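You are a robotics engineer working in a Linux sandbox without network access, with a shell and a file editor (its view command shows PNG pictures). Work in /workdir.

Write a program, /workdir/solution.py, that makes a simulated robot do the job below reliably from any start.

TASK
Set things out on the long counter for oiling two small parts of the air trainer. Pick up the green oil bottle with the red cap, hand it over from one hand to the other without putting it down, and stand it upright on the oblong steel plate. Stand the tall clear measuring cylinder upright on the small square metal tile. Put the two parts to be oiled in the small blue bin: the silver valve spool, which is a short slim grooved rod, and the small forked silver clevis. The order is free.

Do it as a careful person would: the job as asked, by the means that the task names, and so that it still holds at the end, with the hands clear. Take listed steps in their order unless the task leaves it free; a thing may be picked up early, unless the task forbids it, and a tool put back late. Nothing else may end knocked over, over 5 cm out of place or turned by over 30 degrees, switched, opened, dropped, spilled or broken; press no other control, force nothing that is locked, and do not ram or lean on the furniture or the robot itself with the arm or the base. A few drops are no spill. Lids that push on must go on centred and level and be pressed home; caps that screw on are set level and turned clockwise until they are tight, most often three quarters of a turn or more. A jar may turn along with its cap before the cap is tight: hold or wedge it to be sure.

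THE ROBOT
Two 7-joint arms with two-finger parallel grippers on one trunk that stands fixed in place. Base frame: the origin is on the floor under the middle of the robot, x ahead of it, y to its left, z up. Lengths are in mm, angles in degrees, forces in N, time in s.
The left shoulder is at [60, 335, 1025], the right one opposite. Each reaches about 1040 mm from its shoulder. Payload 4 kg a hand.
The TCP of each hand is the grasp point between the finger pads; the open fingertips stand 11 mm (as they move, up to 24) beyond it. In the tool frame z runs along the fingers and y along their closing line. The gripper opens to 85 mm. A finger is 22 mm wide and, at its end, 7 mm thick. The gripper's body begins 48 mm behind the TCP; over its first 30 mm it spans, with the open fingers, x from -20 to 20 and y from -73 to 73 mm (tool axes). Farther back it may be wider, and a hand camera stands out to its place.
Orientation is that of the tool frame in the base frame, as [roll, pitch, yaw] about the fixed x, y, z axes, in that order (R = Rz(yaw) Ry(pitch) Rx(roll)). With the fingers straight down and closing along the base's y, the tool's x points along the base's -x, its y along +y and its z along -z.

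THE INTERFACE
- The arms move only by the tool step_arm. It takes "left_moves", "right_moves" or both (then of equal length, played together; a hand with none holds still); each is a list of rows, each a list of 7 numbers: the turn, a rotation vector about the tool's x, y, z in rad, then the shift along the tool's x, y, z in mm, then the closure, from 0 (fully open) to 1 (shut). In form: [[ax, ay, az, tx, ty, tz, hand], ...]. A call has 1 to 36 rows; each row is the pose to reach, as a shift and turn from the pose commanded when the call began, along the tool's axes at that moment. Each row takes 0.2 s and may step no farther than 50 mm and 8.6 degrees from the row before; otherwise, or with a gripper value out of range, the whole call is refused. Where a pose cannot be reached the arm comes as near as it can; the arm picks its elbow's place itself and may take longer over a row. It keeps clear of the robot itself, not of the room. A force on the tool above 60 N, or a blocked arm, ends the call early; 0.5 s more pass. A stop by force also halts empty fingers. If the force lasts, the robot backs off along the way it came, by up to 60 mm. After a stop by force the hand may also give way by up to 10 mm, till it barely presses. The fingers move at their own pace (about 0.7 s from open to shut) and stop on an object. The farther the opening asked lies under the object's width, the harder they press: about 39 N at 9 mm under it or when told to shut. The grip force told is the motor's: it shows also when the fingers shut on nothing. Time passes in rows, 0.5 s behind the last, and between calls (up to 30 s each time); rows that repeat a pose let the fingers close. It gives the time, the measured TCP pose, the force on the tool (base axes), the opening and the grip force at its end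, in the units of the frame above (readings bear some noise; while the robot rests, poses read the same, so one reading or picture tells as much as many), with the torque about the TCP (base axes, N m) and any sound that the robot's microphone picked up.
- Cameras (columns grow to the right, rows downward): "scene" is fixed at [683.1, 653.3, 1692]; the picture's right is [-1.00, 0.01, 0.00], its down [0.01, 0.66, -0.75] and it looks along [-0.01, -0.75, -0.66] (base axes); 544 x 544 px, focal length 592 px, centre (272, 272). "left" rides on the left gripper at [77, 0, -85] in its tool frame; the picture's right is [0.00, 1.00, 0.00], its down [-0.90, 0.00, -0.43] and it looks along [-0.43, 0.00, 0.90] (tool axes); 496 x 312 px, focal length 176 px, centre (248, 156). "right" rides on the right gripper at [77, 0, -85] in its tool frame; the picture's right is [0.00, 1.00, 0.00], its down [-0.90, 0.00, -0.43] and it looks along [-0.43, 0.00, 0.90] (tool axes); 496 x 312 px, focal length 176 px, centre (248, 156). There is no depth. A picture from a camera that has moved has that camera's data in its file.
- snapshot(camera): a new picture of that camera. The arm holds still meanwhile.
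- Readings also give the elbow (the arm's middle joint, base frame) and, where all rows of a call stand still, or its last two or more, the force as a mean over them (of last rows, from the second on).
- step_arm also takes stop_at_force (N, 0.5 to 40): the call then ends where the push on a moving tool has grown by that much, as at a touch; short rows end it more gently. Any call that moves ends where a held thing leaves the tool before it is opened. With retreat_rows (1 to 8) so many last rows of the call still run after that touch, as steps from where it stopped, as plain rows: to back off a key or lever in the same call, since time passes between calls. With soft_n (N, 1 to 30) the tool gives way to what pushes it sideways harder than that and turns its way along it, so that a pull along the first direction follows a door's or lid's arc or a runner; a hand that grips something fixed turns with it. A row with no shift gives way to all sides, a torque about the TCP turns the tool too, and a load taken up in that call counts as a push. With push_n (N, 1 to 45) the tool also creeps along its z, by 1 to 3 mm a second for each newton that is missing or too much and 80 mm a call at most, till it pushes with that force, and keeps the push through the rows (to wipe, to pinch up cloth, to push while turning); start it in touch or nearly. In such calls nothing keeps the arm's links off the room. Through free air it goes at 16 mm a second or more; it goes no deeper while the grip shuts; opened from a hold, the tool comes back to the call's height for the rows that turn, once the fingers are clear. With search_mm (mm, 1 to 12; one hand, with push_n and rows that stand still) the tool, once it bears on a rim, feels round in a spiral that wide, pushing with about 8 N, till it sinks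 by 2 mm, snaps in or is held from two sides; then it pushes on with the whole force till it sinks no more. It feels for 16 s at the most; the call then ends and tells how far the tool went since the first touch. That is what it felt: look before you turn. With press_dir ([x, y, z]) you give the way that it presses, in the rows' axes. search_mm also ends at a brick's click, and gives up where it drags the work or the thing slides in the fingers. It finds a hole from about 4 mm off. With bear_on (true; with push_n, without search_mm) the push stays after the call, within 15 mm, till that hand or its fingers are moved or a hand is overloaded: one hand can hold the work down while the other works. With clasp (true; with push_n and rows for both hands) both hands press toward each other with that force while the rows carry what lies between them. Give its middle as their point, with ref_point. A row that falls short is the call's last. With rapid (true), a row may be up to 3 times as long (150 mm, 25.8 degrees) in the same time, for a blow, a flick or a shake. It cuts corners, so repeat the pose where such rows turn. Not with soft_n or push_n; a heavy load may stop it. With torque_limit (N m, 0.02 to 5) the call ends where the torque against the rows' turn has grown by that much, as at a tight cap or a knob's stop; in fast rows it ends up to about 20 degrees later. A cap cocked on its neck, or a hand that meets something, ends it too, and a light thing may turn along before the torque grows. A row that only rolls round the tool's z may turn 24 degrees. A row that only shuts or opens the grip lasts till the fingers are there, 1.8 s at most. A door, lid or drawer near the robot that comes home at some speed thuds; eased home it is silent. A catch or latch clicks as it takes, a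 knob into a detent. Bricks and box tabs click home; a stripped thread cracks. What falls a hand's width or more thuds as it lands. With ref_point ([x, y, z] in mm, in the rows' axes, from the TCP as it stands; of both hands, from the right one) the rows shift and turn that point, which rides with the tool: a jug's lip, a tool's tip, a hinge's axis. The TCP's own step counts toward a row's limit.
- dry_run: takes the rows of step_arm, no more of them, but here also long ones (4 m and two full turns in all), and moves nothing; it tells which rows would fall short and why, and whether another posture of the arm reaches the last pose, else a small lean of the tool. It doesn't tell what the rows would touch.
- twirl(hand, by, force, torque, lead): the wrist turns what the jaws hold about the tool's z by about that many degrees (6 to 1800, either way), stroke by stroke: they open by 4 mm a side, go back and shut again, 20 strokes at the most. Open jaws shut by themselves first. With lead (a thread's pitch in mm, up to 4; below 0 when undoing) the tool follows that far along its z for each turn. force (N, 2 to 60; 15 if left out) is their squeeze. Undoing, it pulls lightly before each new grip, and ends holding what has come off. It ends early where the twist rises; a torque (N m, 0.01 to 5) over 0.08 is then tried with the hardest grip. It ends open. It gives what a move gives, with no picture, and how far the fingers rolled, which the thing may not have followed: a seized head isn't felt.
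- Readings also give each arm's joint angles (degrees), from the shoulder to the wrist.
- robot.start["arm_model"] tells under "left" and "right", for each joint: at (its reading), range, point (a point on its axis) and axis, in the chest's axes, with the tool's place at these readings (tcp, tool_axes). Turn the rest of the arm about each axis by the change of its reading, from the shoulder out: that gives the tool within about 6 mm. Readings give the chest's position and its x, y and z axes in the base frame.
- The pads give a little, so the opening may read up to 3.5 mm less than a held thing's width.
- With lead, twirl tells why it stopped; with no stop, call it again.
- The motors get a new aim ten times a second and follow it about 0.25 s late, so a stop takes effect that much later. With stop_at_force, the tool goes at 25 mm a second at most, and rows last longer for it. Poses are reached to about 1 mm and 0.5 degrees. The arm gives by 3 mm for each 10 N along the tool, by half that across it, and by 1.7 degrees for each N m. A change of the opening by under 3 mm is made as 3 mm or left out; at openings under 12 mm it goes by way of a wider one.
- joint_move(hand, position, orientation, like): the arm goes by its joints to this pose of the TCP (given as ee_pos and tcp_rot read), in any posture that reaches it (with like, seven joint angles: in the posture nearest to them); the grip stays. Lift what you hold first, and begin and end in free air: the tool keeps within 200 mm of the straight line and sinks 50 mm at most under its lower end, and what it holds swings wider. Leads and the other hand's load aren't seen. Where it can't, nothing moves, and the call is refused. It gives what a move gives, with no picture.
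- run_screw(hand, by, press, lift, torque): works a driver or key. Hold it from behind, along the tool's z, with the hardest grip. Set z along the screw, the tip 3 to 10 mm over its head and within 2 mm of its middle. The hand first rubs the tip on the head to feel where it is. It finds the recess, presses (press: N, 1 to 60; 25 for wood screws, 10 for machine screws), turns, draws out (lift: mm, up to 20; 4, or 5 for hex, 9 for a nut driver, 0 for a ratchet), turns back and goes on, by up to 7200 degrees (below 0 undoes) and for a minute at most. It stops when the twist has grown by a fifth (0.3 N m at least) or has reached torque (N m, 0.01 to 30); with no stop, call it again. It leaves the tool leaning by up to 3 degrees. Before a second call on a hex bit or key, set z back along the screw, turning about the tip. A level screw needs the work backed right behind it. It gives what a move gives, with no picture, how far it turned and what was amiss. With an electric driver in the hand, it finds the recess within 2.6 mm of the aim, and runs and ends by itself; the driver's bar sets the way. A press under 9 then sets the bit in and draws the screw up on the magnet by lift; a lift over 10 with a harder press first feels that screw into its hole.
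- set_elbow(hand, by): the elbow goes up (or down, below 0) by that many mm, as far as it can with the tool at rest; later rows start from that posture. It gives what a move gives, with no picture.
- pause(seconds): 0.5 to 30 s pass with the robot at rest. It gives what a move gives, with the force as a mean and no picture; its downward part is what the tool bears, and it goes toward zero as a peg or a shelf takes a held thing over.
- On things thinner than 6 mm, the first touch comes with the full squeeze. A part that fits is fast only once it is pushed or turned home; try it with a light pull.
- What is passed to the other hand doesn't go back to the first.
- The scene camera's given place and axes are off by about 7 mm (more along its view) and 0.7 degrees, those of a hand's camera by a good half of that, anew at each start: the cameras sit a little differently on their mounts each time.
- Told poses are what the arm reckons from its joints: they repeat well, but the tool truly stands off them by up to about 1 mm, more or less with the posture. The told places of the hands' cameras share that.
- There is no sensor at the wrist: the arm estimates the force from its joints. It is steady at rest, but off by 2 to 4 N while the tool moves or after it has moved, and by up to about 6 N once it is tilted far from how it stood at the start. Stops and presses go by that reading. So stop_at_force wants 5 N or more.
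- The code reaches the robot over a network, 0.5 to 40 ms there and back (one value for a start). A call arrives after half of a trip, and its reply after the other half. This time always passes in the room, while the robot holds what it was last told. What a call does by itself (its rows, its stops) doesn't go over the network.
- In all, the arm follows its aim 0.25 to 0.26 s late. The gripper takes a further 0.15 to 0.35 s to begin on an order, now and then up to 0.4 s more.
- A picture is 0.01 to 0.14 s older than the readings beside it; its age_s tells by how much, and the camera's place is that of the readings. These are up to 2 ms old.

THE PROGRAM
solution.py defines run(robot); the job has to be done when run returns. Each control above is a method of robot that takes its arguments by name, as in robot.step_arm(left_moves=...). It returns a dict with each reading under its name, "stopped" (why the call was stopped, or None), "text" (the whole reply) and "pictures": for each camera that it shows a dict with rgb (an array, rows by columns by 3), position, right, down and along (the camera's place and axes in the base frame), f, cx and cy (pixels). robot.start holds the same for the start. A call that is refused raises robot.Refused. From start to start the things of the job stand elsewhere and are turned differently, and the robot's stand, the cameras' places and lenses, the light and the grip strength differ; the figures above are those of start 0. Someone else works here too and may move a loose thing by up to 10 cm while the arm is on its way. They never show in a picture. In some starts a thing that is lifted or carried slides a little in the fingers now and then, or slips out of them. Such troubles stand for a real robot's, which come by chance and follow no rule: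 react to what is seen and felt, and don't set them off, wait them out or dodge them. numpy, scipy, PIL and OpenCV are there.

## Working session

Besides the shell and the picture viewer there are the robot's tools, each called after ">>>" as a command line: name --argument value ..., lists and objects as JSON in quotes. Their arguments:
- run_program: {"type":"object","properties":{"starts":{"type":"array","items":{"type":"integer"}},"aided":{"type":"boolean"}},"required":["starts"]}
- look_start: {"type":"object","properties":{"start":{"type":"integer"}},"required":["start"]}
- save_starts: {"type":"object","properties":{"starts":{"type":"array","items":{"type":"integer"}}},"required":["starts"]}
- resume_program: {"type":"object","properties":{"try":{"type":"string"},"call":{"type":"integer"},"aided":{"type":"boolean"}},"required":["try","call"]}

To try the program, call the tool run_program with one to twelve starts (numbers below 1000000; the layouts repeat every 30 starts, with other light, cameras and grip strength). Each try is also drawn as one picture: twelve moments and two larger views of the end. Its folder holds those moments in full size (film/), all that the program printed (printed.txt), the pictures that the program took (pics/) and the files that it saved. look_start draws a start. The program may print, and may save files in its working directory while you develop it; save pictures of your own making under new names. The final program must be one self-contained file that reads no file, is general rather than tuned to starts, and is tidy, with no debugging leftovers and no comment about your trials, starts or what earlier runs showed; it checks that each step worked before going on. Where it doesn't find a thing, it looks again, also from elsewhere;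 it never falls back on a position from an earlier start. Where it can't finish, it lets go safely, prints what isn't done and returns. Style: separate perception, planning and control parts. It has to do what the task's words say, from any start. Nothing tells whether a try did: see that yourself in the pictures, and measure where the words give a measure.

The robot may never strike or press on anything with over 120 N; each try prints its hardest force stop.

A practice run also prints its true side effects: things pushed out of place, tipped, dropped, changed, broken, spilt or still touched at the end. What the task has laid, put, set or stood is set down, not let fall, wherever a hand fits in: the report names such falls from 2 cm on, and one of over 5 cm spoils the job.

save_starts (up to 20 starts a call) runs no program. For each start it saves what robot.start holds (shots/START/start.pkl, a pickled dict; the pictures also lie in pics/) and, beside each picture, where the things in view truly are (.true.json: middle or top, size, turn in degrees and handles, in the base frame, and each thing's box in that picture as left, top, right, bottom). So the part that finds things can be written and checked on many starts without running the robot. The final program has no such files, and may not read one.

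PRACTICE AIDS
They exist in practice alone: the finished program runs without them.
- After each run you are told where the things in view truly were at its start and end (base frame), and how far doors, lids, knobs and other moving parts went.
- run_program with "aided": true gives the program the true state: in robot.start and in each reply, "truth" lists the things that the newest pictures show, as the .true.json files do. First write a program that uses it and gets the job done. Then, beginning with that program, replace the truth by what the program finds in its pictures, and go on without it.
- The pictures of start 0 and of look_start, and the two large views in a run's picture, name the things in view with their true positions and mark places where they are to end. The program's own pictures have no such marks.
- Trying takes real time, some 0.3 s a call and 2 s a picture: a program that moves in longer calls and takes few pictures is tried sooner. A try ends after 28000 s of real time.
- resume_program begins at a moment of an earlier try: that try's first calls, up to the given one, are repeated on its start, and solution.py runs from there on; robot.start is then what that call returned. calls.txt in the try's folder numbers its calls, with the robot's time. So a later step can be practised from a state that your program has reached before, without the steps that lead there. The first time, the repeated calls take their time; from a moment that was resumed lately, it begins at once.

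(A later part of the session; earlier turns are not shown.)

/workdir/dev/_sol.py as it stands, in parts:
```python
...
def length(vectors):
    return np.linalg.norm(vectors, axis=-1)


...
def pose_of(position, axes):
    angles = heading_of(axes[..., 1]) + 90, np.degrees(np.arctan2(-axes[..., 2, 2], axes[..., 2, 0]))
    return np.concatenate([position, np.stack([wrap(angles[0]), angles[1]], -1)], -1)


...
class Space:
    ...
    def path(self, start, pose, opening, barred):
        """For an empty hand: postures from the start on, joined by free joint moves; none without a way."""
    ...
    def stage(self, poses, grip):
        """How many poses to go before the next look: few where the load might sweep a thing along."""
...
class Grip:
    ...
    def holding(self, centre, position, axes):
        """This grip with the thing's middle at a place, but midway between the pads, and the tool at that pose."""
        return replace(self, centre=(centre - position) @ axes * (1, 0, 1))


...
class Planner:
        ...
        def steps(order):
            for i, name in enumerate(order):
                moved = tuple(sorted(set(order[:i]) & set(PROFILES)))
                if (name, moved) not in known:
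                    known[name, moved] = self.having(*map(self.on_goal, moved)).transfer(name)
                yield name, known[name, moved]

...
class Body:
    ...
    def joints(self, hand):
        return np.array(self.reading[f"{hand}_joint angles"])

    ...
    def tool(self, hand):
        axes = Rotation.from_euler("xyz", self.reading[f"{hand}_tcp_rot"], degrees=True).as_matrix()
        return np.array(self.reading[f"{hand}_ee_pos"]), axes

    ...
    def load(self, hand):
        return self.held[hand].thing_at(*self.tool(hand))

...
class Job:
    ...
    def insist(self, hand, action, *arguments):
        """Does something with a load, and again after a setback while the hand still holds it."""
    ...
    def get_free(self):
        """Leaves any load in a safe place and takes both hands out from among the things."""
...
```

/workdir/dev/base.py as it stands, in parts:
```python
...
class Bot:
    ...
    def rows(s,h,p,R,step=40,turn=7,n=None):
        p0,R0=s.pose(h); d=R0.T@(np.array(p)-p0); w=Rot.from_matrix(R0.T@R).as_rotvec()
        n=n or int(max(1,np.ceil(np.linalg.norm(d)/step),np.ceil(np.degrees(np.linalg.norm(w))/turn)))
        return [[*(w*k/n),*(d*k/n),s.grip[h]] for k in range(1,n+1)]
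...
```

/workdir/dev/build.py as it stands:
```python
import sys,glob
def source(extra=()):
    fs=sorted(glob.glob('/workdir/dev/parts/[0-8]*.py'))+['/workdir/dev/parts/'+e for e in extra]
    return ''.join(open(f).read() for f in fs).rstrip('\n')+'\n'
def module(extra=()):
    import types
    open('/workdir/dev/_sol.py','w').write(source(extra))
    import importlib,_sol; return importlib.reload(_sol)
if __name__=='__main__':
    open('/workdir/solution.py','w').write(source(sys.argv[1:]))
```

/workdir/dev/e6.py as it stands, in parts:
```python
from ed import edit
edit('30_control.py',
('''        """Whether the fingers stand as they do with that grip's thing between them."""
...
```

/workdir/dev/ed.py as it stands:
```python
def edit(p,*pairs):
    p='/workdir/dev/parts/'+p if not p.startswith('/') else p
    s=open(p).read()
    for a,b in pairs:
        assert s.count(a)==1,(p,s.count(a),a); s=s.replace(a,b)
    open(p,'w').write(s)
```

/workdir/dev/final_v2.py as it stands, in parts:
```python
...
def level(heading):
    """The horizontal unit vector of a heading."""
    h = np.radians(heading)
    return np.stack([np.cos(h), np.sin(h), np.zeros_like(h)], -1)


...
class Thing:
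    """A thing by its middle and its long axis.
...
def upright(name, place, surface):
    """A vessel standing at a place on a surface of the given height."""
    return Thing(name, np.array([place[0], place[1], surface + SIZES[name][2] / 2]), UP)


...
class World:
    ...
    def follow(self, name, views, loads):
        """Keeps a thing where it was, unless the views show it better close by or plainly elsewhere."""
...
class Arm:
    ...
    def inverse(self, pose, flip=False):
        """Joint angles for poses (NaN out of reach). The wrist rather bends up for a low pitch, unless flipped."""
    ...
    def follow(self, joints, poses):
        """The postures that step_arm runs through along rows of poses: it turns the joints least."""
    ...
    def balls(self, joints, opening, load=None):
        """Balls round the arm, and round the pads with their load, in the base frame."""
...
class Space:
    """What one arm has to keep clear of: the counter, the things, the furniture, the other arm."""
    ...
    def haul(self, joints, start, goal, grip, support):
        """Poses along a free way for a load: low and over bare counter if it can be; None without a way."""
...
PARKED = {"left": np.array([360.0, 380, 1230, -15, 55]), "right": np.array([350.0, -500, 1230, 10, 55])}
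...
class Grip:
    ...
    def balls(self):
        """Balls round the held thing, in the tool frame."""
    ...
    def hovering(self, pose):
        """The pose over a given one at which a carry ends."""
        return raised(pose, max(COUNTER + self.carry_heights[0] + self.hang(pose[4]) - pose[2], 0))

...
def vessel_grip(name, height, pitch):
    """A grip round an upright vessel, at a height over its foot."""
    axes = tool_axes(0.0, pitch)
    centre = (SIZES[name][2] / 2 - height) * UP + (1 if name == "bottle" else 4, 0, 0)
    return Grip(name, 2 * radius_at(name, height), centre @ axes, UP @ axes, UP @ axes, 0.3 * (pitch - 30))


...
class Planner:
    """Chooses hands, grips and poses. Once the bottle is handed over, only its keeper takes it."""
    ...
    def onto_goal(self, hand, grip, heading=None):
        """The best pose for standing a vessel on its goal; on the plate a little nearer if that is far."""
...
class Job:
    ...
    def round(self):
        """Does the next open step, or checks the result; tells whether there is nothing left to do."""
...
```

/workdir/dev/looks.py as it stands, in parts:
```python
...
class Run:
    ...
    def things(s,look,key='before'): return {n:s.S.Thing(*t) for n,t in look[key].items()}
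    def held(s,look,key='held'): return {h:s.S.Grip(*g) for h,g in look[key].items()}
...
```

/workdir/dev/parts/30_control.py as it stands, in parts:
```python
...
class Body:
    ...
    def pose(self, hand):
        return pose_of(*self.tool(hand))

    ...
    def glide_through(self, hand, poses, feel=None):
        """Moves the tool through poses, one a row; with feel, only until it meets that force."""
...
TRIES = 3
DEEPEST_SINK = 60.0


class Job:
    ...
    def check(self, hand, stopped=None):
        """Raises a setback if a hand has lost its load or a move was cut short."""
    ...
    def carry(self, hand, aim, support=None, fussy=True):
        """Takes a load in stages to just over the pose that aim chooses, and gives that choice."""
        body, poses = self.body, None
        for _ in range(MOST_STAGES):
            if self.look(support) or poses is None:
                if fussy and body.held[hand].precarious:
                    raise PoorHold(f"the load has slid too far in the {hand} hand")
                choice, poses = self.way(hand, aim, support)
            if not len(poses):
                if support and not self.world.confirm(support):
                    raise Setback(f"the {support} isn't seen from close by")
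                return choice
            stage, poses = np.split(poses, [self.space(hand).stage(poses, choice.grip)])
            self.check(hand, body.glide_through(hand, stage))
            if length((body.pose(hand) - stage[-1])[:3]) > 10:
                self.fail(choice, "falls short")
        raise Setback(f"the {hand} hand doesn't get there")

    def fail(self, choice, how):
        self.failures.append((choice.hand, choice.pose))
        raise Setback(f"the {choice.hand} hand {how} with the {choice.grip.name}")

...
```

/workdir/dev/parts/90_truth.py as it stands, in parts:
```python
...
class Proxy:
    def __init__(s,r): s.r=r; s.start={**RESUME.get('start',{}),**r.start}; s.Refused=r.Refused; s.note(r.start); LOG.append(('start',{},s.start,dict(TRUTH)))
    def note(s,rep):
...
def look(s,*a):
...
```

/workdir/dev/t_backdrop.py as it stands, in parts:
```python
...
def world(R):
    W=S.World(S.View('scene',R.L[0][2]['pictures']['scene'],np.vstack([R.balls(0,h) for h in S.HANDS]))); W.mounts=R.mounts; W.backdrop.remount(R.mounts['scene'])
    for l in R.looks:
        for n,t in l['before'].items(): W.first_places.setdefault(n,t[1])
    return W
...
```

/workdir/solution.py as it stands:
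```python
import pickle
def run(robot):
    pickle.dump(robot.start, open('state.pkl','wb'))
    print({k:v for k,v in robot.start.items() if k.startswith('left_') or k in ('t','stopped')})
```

>>> resume_program --try "034_start228" --call 289

```text
start 228: the program ran to its end; ended at 327 s after 0 calls; force stops 0; side effects: airoil is still touched; picture: runs/037_start228/film.png
truly, at the start (base frame, mm): air tool oil can middle [738.0, -332.0, 985.0], turned 131.0 degrees; steel slide plate middle [649.0, -72.0, 906.0], turned 49.0 degrees; measuring cylinder middle [564.0, -379.0, 985.0], turned -175.0 degrees; polished metal tile middle [800.0, -47.0, 904.0], turned 161.0 degrees; valve spool middle [701.0, 270.0, 983.0], turned -90.0 degrees; bin blue top [577.0, 103.0, 903.0], turned 42.0 degrees; rod clevis middle [564.0, -189.0, 910.0], turned 107.0 degrees; parts bin middle [577.0, 103.0, 925.0], turned 42.0 degrees
truly, at the end (base frame, mm): air tool oil can middle [678.0, -162.0, 1186.0], turned -53.0 degrees; steel slide plate middle [649.0, -72.0, 906.0], turned 49.0 degrees; measuring cylinder middle [801.0, -47.0, 994.0], turned -170.0 degrees; polished metal tile middle [800.0, -47.0, 904.0], turned 161.0 degrees; valve spool middle [701.0, 270.0, 983.0], turned -90.0 degrees; rod clevis middle [568.0, 90.0, 913.0], turned 86.0 degrees; parts bin middle [577.0, 103.0, 925.0], turned 42.0 degrees; valve body middle [701.0, -530.0, 917.0], turned -90.0 degrees
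{'stopped': None, 't': 327.3, 'left_ee_pos': [675.0, -162.5, 1136.0], 'left_tcp_rot': [178.9, -68.1, -9.3], 'left_contact_force': [0.1, -0.4, -4.1], 'left_moment': [0.1, 0.2, 0.05], 'left_opening': 66.8, 'left_grasp_force': 37.3, 'left_joint angles': [85.7, 74.7, 110.9, 73.9, 95.3, -45.9, -175.9], 'left_elbow': [105.0, -74.8, 1129.9]}
```

```bash
cd /workdir/dev; cp final_v2.py ../solution.py; export OMP_NUM_THREADS=1 OPENBLAS_NUM_THREADS=1; grep -c "" /dev/null; grep "falls short\|no free way" ../runs/0[23]*/printed.txt | cut -c9-130 | uniq -c; cat > t_228.py <<'E'
import build,looks,pickle,numpy as np
S=build.module(); np.set_printoptions(precision=0,suppress=True,linewidth=200)
R=looks.Run(S,'035_start228'); arm=R.arms['left']
print(arm.limits)
T=R.things(R.looks[0]); del T['bottle']
T['cylinder']=S.upright('cylinder',(801,-47),909); T['clevis']=S.Thing('clevis',np.array([568,90,913.]),S.level(86.))
grip=S.vessel_grip('bottle',35,22.)
start=np.array([699.1,-238.8,985.3,-71.5,22]); j=np.array([28.4,56.4,0.2,63.4,88.9,-39.4,-69.0])
other=np.vstack(R.arms['right'].balls(R.arms['right'].inverse(S.PARKED['right']),85))
P=S.Planner(R.arms,T,'right','left',[])
sp=S.Space(arm,T,other)
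for k in range(4):
    c=P.onto_goal('left',grip,start[3]); print('goal',c.pose,round(c.score))
    poses=sp.haul(j,start,grip.hovering(c.pose),grip,'plate')
    if poses is not None:
        J=arm.follow(j,poses[None])[0]
        for p,q in list(zip(poses,J))[::4]: print('   ',p,q)
        break
    P.failures.append(('left',c.pose))
E
python3 t_228.py
```

```text
0
      2 026_start100/printed.txt:Trying again: the right hand has no free way for the clevis.
      1 027_start115/printed.txt:Planning anew: the right hand has no free way for the cylinder.
      2 027_start115/printed.txt:Trying again: the right hand has no free way for the cylinder.
      1 034_start228/printed.txt:Trying again: the left hand falls short with the bottle.
      1 034_start228/printed.txt:Trying again: the left hand has no free way for the bottle.
      1 034_start228/printed.txt:Planning anew: the left hand has no free way for the bottle.
      2 034_start228/printed.txt:Trying again: the left hand has no free way for the bottle.
[[-175.  175.]
 [-126.  126.]
 [-175.  175.]
 [   2.  145.]
 [-175.  175.]
 [-117.  117.]
 [-175.  175.]]
goal [648. -72. 947.  11.  22.] 10
    [ 699. -239.  997.  -72.   22.] [ 29.  56.   1.  63.  90. -40. -71.]
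    [ 699. -239. 1043.  -72.   22.] [ 30.  52.   3.  60.  95. -41. -80.]
    [ 699. -239. 1089.  -72.   22.] [ 31.  50.   6.  57. 100. -43. -89.]
    [ 699. -239. 1135.  -72.   22.] [ 32.  48.   9.  52. 105. -46. -98.]
    [ 695. -224. 1135.  -60.   22.] [ 36.  41.   9.  66.  99. -31. -95.]
    [ 689. -204. 1135.  -44.   22.] [ 43.  36.   9.  76.  91. -10. -93.]
    [ 683. -185. 1135.  -29.   22.] [ 52.  35.  12.  78.  81.  10. -93.]
    [ 677. -165. 1135.  -13.   22.] [ 58.  37.  12.  74.  73.  31. -93.]
    [ 670. -145. 1135.   -3.   22.] [ 61.  39.  12.  70.  69.  43. -94.]
    [ 658. -103. 1135.    5.   22.] [ 63.  38.  14.  73.  68.  50. -97.]
    [ 648.  -72. 1135.   11.   22.] [ 64.  37.  15.  74.  66.  55. -99.]
    [ 648.  -72. 1089.   11.   22.] [  65.   40.   17.   78.   69.   52. -107.]
    [ 648.  -72. 1043.   11.   22.] [  66.   44.   18.   81.   72.   50. -114.]
    [648. -72. 997.  11.  22.] [  67.   48.   20.   83.   75.   48. -122.]
```

```bash
cd /workdir/dev; export OMP_NUM_THREADS=1 OPENBLAS_NUM_THREADS=1; cat > t_steps.py <<'E'
import build,looks,pickle,glob,os,numpy as np
from scipy.spatial.transform import Rotation as Ro
S=build.module(); out=[]
for d in sorted(glob.glob('/workdir/runs/0[23]*')):
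    if not os.path.exists(d+'/looks.pkl'): continue
    R=looks.Run(S,os.path.basename(d))
    for i,(n,k,r,T) in enumerate(R.L):
        if n!='step_arm' or r['stopped']: continue
        h='left' if 'left_moves' in k else 'right'; rows=np.array(k[h+'_moves'])
        if abs(rows[:,:6]).max()==0: continue
        p,A=R.tool(i-1,h); poses=S.pose_of(p+rows[:,3:6]@A.T,A@Ro.from_rotvec(rows[:,:3]).as_matrix())
        out.append(dict(run=R.name,call=i,hand=h,j0=R.joints(i-1,h),j1=R.joints(i,h),poses=poses,pred=R.arms[h].follow(R.joints(i-1,h),poses[None])[0],miss=S.length(R.tool(i,h)[0]-poses[-1,:3]),arm=R.arms[h]))
pickle.dump(out,open('/tmp/steps.pkl','wb')); print(len(out))
E
timeout 570 python3 t_steps.py; python3 - <<'E'
import sys; sys.path.insert(0,'/workdir/dev')
import pickle,numpy as np
np.set_printoptions(precision=0,suppress=True,linewidth=220)
D=pickle.load(open('/tmp/steps.pkl','rb'))
cross=[d for d in D if d['j0'][5]*d['pred'][-1,5]<0]
print(len(D),'moves;',len(cross),'predicted crossings;',sum(d['j0'][5]*d['j1'][5]<0 for d in cross),'really crossed')
err=np.array([abs(d['j1']-d['pred'][-1])[:4].max() for d in D]); print('arm joint error pct',np.percentile(err,[50,90,99,99.9,100]))
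for d,e in zip(D,err):
    if e>9 or d['miss']>6: print(d['run'],d['call'],d['hand'][0],d['j0'],d['pred'][-1],d['j1'],'miss %.0f'%d['miss'])
print('crossings')
for d in cross[:70]: print(d['run'][:3]+d['run'][9:],d['call'],d['j0'][[2,4,5]],d['pred'][-1][[2,4,5]],d['j1'][[2,4,5]],end=' | ')
E
```

```text
5944
5944 moves; 127 predicted crossings; 121 really crossed
arm joint error pct [ 0.  1.  2. 10. 47.]
020_start45 50 r [ 69.  15.  42. 124. -49. -14.  29.] [ 95.  27.  63. 117. -88.  -7.  54.] [ 90.  24.  54. 117. -84. -13.  52.] miss 0
020_start49 296 l [ 31.  46.  11.  48.  -0.  83. -62.] [ 27.  56.  11.   1.  -2. 119. -60.] [ 26.  56. -22.   2.  30. 118. -61.] miss 2
022_start75 54 r [ 86.  23.  56. 119. -65. -10.  36.] [105.  46.  86. 113. -75.  15.  29.] [ 83.  23.  39. 112. -99. -22.  65.] miss 0
023_start98 154 r [21. 53. -0. 39. -4. 68. 12.] [ 21.  64.   1.  -8.  -5. 107.  10.] [21. 61.  3.  2. -7. 98. 10.] miss 23
025_start101 283 l [  36.   56.    4.   25.   -7.   99. -111.] [  14.   79.   32.  -19.  -57.  140. -131.] [  36.   62.    4.    3.   -7.  114. -112.] miss 89
027_start115 512 r [ 24.  59.  10.  26.   3.  96. -95.] [ 22.  69.  10.  -8.   1. 123. -94.] [ 23.  65.  11.   3.   0. 113. -94.] miss 32
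027_start117 101 l [59. 50. -1. 71. -0. -9.  1.] [59. 47.  4. 73. -3. -7. -0.] [59. 46.  4. 73. -4. -8. -0.] miss 7
029_start126 159 r [-16.   9.  -4. 138. -11. -35.   7.] [-44.  14. -10. 130.  68. -46. -34.] [-53.  15. -20. 130.  68. -44. -33.] miss 2
029_start131 98 r [-44.  32. -37. 115.  39. -26.  -8.] [-51.  44. -49.  99. 111. -29. -57.] [-60.  77. -96.  99.  68.  26.   9.] miss 1
030_start136 232 l [ 11.  22.   9.  95. -19.  47.  41.] [ 11.  21.  10.  96. -18.  46.  40.] [ 11.  22.  10.  96. -18.  47.  39.] miss 6
030_start137 229 l [  3.  46.   5.  47.  -0.  71. -11.] [  2.  52.   5.  11.  -1. 101. -10.] [  1.  56. -33.   3.  36. 104. -12.] miss 3
crossings
02041 38 [ 0. -5. -2.] [ 1. -5.  2.] [ 1. -5.  2.] | 02041 110 [-50.  30. -15.] [-68.  44.   1.] [-68.  43.   1.] | 02045 157 [-37.  18.  -1.] [-47.  22.   2.] [-45.  22.   0.] | 02045 186 [-46.  22.   1.] [-51.  22.  -2.] [-51.  22.  -2.] | 02046 50 [-53.  14.  -2.] [-78.  22.   8.] [-77.  22.   7.] | 02047 45 [-27.  23. -12.] [-70.  47.  11.] [-70.  46.  11.] | 02049 165 [-3. -1. -2.] [-7.  0.  6.] [-7.  0.  6.] | 02060 49 [-46.  31.  -0.] [-61.  37.   7.] [-61.  36.   7.] | 02061 139 [-7.  3. -5.] [-13.   6.   4.] [-14.   6.   4.] | 02062 26 [-1. -9. -1.] [ -0. -10.   0.] [  0. -10.   1.] | 02062 134 [-19.  11.  -8.] [-74.  36.  16.] [-74.  35.  16.] | 02062 238 [ 0. -2. -1.] [-0. -2.  2.] [-1. -1.  2.] | 02062 242 [-1. -1.  2.] [-0. -2. -3.] [-0. -2. -2.] | 02164 34 [ 1. -1. -4.] [-0. -0.  2.] [-1.  0.  2.] | 02164 41 [-1.  0.  8.] [-1.  0. -8.] [-1.  0. -7.] | 02167 124 [-1.  5. -1.] [-0.  5.  0.] [-0.  5. -0.] | 02167 143 [18.  0.  0.] [21. -1. -0.] [22. -1. -0.] | 02171 138 [-0.  2. -2.] [-0.  2.  1.] [0. 2. 1.] | 02172 154 [-46.  33.  -1.] [-61.  39.   7.] [-61.  39.   7.] | 02173 57 [-43.  35. -21.] [-106.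   58.   42.] [-106.   58.   41.] | 02268 103 [  6. -42.  -0.] [  6. -41.   1.] [  6. -41.   1.] | 02275 54 [ 56. -65. -10.] [ 86. -75.  15.] [ 39. -99. -22.] | 02275 99 [-26.  13.  -3.] [-47.  23.   2.] [-48.  23.   2.] | 02275 128 [-47.  23.   2.] [-52.  23.  -2.] [-52.  22.  -2.] | 02276 50 [-56.  16.  -1.] [-78.  24.   8.] [-78.  24.   8.] | 02277 45 [-26.  23. -12.] [-70.  47.  11.] [-70.  46.  11.] | 02279 162 [ 24. -14.  -4.] [ 49. -24.  10.] [ 48. -24.  10.] | 02290 49 [-46.  30.  -1.] [-61.  36.   7.] [-61.  36.   7.] | 02290 159 [ 4. 32. -8.] [-4. 34.  1.] [-2. 33.  0.] | 02379 219 [ 24. -14.  -4.] [ 50. -24.  11.] [ 49. -24.  11.] | 02391 139 [-7.  3. -5.] [-13.   6.   2.] [-13.   5.   2.] | 02392 26 [-0. -9. -1.] [-0. -9.  1.] [-0. -9.  1.] | 02392 57 [ 90. -30.  -1.] [ 85. -34.   8.] [ 84. -34.   7.] | 02392 203 [-6. 73. -7.] [-9. 73.  2.] [-11.  74.   3.] | 02392 211 [-13.  74.   6.] [15. 68. -8.] [16. 69. -9.] | 02393 147 [ 62. -61. -10.] [ 74. -73.   3.] [ 73. -72.   2.] | 02394 34 [-0. -3. -5.] [-0. -2.  1.] [-1. -2.  1.] | 02394 41 [ 1. -3.  8.] [-1. -2. -8.] [-0. -2. -7.] | 02395 183 [ 6. -0.  1.] [ 5.  0. -1.] [ 5.  0. -1.] | 02395 191 [ 3.  1. -1.] [1. 2. 0.] [0. 2. 0.] | 02395 203 [-1.  2.  2.] [-0.  2. -2.] [ 0.  2. -2.] | 02397 124 [-0.  7. -1.] [0. 7. 0.] [1. 7. 0.] | 02397 139 [10.  4.  1.] [18.  2. -0.] [19.  2.  0.] | 02397 143 [19.  2.  0.] [21.  1. -1.] [22.  1. -1.] | 02398 115 [-0.  0. -0.] [-0.  0.  0.] [-1.  0.  1.] | 02398 119 [-1.  0.  1.] [-0.  0. -3.] [ 0. -0. -4.] | 025101 160 [-2. -4. -3.] [-1. -4.  1.] [-0. -4.  1.] | 025101 353 [14. 41. 13.] [ 27.  51. -40.] [ 28.  54. -39.] | 025105 103 [-36.  17.  -1.] [-47.  22.   2.] [-46.  22.   1.] | 025105 132 [-46.  22.   2.] [-51.  21.  -2.] [-51.  22.  -2.] | 025106 50 [-56.  17.  -1.]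 [-78.  24.   8.] [-77.  24.   8.] | 025107 135 [-56.  55. -11.] [-97.  64.  26.] [-97.  66.  26.] | 025108 183 [-43.  35. -21.] [-89.  67.  18.] [-90.  68.  19.] | 025109 158 [ 22. -13.  -5.] [ 49. -24.  11.] [ 49. -23.  11.] | 027111 57 [-15.   9.  -9.] [-18.   9.   1.] [-18.   9.   1.] | 027111 159 [-2.  0. -1.] [-0. -0.  0.] [ 0. -1.  0.] | 027111 167 [ 0. -1.  1.] [-0. -1. -2.] [-0. -1. -2.] | 027112 49 [ 73. -37.  -9.] [106. -46.  32.] [106. -48.  32.] | 027112 189 [ 1.  0. -1.] [0. 0. 4.] [-0.  0.  5.] | 027112 204 [-1.  0.  2.] [-1.  0. -0.] [-1.  0. -0.] | 027113 45 [-33.  38. -18.] [-97.  64.  32.] [-97.  64.  31.] | 027113 199 [-52.  31.  -6.] [-67.  39.   4.] [-67.  38.   4.] | 027114 45 [-22.  20. -12.] [-47.  37.   2.] [-48.  37.   2.] | 027114 73 [-47.  36.   2.] [-51.  36.  -2.] [-50.  35.  -2.] | 027114 131 [-1. -4. -3.] [-0. -4.  1.] [-0. -4.  1.] | 027115 68 [-2. -2. -3.] [-10.   1.   2.] [-10.   1.   2.] | 027115 290 [ 0. -9. -1.] [ 2. -9.  3.] [ 1. -9.  2.] | 027115 305 [ 0. -9.  2.] [-0. -8. -0.] [-0. -8. -0.] | 027116 46 [-2.  1. -5.] [ 1. -0.  0.] [ 1. -0.  0.] | 027116 62 [ 0. -0.  1.] [-0. -0. -4.] [-1. -0. -4.] | 
```

```bash
cd /workdir/dev; cat resume.py; python3 - <<'E'
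from ed import edit
edit('30_control.py',
('''            self.check(hand, body.glide_through(hand, stage))
            if length((body.pose(hand) - stage[-1])[:3]) > 10:
                self.fail(choice, "falls short")
''','''            expected = body.arms[hand].follow(body.joints(hand), stage[None])[0, -1]
            self.check(hand, body.glide_through(hand, stage))
            if length((body.pose(hand) - stage[-1])[:3]) > 10:
                self.fail(choice, "falls short")
            if abs(body.joints(hand) - expected).max() > POSTURE_TOLERANCE:
                poses = None
'''),
('''DEEPEST_SINK = 60.0
''','''DEEPEST_SINK = 60.0
POSTURE_TOLERANCE = 15.0
'''))
E
```

```text
"""resume.py RUN CALL keeper laid,laid [code]: builds solution.py for resume_program"""
import sys,pickle,build,numpy as np
run,call,keeper,laid=sys.argv[1],int(sys.argv[2]),sys.argv[3],sys.argv[4].split(',')
L=pickle.load(open(f'/workdir/runs/{run}/log.pkl','rb')); lk=[l for l in pickle.load(open(f'/workdir/runs/{run}/looks.pkl','rb')) if l['call']-1<=call][-1]
def pl(x): return {k:pl(v) for k,v in x.items()} if isinstance(x,dict) else np.array(x).tolist()
R=dict(start=dict(arm_model=pl(L[0][2]['arm_model'])),keeper=None if keeper=='-' else keeper,laid=laid,mounts=pl(lk['mounts']),things={n:(pl(t[1]),pl(t[2])) for n,t in lk['after'].items()},code=sys.argv[5] if len(sys.argv)>5 else '')
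open('/workdir/solution.py','w').write(build.source(['90_truth.py']).replace('RESUME={}',f'RESUME={R!r}'))
```

```bash
cd /workdir/dev; cat > resume228.py <<'E'
import pickle,build,numpy as np
L=pickle.load(open('/workdir/runs/035_start228/log.pkl','rb')); lk=pickle.load(open('/workdir/runs/035_start228/looks.pkl','rb'))[-1]
def pl(x): return {k:pl(v) for k,v in x.items()} if isinstance(x,dict) else np.array(x).tolist()
things={n:(pl(t[1]),pl(t[2])) for n,t in lk['after'].items() if n!='bottle'}
things['cylinder']=([801,-47,994.],[0,0,1.]); things['clevis']=([568,90,913.],[0.07,0.998,0])
code='''s.world.first_places={n:t.centre for n,t in s.world.things.items()}; s.world.first_places['bottle']=np.zeros(3); s.giver='right'
s.body.closure['left']=1-(68-SQUEEZE)/85
s.body.held['left']=vessel_grip('bottle',35,22.).holding(np.array([700,-241,1035.]),*s.body.tool('left'))
try: s.insist('left',s.stand_on_goal,'left')
except Setback as e: print('Planning anew:',e); s.get_free(); s.look()
'''
R=dict(start=dict(arm_model=pl(L[0][2]['arm_model'])),keeper='left',laid=[],mounts=pl(lk['mounts']),things=things,code=code)
src=build.source(['90_truth.py']).replace('RESUME={}',f'RESUME={R!r}').replace("s.Refused=r.Refused;","s.Refused=r.Refused; s.start['pictures']=r.snapshot(camera='scene')['pictures'];")
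src=src.replace("                poses = None\n","                poses = None; print('posture off',expected,body.joints(hand))\n")
open('/workdir/solution.py','w').write(src)
E
python3 resume228.py; grep -c "posture off" ../solution.py
```

```text
1
```

>>> resume_program --try "034_start228" --call 269 --aided true

```text
start 228: the program ran to its end; ended at 390 s after 105 calls; force stops 0; side effects: none; picture: runs/038_start228/film.png
truly, at the start (base frame, mm): air tool oil can middle [738.0, -332.0, 985.0], turned 131.0 degrees; steel slide plate middle [649.0, -72.0, 906.0], turned 49.0 degrees; measuring cylinder middle [564.0, -379.0, 985.0], turned -175.0 degrees; polished metal tile middle [800.0, -47.0, 904.0], turned 161.0 degrees; valve spool middle [701.0, 270.0, 983.0], turned -90.0 degrees; bin blue top [577.0, 103.0, 903.0], turned 42.0 degrees; rod clevis middle [564.0, -189.0, 910.0], turned 107.0 degrees; parts bin middle [577.0, 103.0, 925.0], turned 42.0 degrees
truly, at the end (base frame, mm): air tool oil can middle [650.0, -70.0, 997.0], turned -32.0 degrees; steel slide plate middle [649.0, -72.0, 906.0], turned 49.0 degrees; measuring cylinder middle [801.0, -47.0, 994.0], turned -170.0 degrees; polished metal tile middle [800.0, -47.0, 904.0], turned 161.0 degrees; valve spool middle [593.0, 117.0, 911.0], turned -48.0 degrees; bin blue top [577.0, 103.0, 903.0], turned 42.0 degrees; rod clevis middle [568.0, 90.0, 913.0], turned 86.0 degrees; counter reset button middle [703.0, 420.0, 1108.0], slid to -0.0 (shut 0.0, open 5.0); relay box stop button middle [703.0, 475.0, 1108.0], slid to -0.0 (shut 0.0, open 5.0); relay box start button middle [703.0, 530.0, 1108.0], slid to -0.0 (shut 0.0, open 5.0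); relay box power switch middle [709.0, 610.0, 1148.0], turned to 0.0 degrees (shut 0.0, open 90.0)
truly, parts that move: counter reset button slides from 0 (shut) to 5 (open) mm: -0 at the start, -0 to -0 on the way, -0 at the end; relay box stop button slides from 0 (shut) to 5 (open) mm: -0 at the start, -0 to -0 on the way, -0 at the end; relay box start button slides from 0 (shut) to 5 (open) mm: -0 at the start, -0 to -0 on the way, -0 at the end; relay box power switch turns from 0 (shut) to 90 (open) degrees: 0 at the start, 0 to 0 on the way, 0 at the end
42 spool l 7 
calls 105 looks 24 cpu 20
```

```bash
cd /workdir/dev; sed -i "s|holding(np.array(\[700,-241,1035.\]),\*s.body.tool('left'))|holding(np.array([700,-241,1035.]),np.array([699.1,-238.8,985.3]),Rotation.from_euler('xyz',[-179.0,-68.0,-72.6],degrees=True).as_matrix()); print(s.body.pose('left'),s.body.joints('left'))|" resume228.py; python3 resume228.py; grep -c "699.1" ../solution.py
```

```text
1
```

>>> resume_program --try "034_start228" --call 281 --aided true

```text
start 228: the program ran to its end; ended at 392 s after 89 calls; force stops 0; side effects: none; picture: runs/039_start228/film.png
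truly, at the start (base frame, mm): air tool oil can middle [738.0, -332.0, 985.0], turned 131.0 degrees; steel slide plate middle [649.0, -72.0, 906.0], turned 49.0 degrees; measuring cylinder middle [564.0, -379.0, 985.0], turned -175.0 degrees; polished metal tile middle [800.0, -47.0, 904.0], turned 161.0 degrees; valve spool middle [701.0, 270.0, 983.0], turned -90.0 degrees; bin blue top [577.0, 103.0, 903.0], turned 42.0 degrees; rod clevis middle [564.0, -189.0, 910.0], turned 107.0 degrees; parts bin middle [577.0, 103.0, 925.0], turned 42.0 degrees
truly, at the end (base frame, mm): air tool oil can middle [650.0, -71.0, 997.0], turned -32.0 degrees; steel slide plate middle [649.0, -72.0, 906.0], turned 49.0 degrees; measuring cylinder middle [801.0, -47.0, 994.0], turned -170.0 degrees; polished metal tile middle [800.0, -47.0, 904.0], turned 161.0 degrees; valve spool middle [593.0, 117.0, 911.0], turned -48.0 degrees; bin blue top [577.0, 103.0, 903.0], turned 42.0 degrees; rod clevis middle [568.0, 90.0, 913.0], turned 86.0 degrees; counter reset button middle [703.0, 420.0, 1108.0], slid to -0.0 (shut 0.0, open 5.0); relay box stop button middle [703.0, 475.0, 1108.0], slid to -0.0 (shut 0.0, open 5.0); relay box start button middle [703.0, 530.0, 1108.0], slid to -0.0 (shut 0.0, open 5.0); relay box power switch middle [709.0, 610.0, 1148.0], turned to 0.0 degrees (shut 0.0, open 90.0)
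truly, parts that move: counter reset button slides from 0 (shut) to 5 (open) mm: -0 at the start, -0 to -0 on the way, -0 at the end; relay box stop button slides from 0 (shut) to 5 (open) mm: -0 at the start, -0 to -0 on the way, -0 at the end; relay box start button slides from 0 (shut) to 5 (open) mm: -0 at the start, -0 to -0 on the way, -0 at the end; relay box power switch turns from 0 (shut) to 90 (open) degrees: 0 at the start, 0 to 0 on the way, 0 at the end
[ 683.1 -189.  1137.8  -32.6   22.2] [  64.2   37.1   36.3   78.8   99.8   -6.6 -119.5]
26 spool l 7 
calls 89 looks 20 cpu 15
```

```bash
cd /workdir/dev; python3 build.py; python3 lint.py | head -5; awk 'length>120' ../solution.py | wc -l; diff final_v2.py ../solution.py; cp ../solution.py final_v3.py; grep -c "pickle\|truth\|open(" ../solution.py
```

```text
2149 lines
unused def run
long function grasp 39
undefined set()
0 triple blanks
0
1776a1777
> POSTURE_TOLERANCE = 15.0
1910a1912
>             expected = body.arms[hand].follow(body.joints(hand), stage[None])[0, -1]
1913a1916,1917
>             if abs(body.joints(hand) - expected).max() > POSTURE_TOLERANCE:
>                 poses = None
0
```

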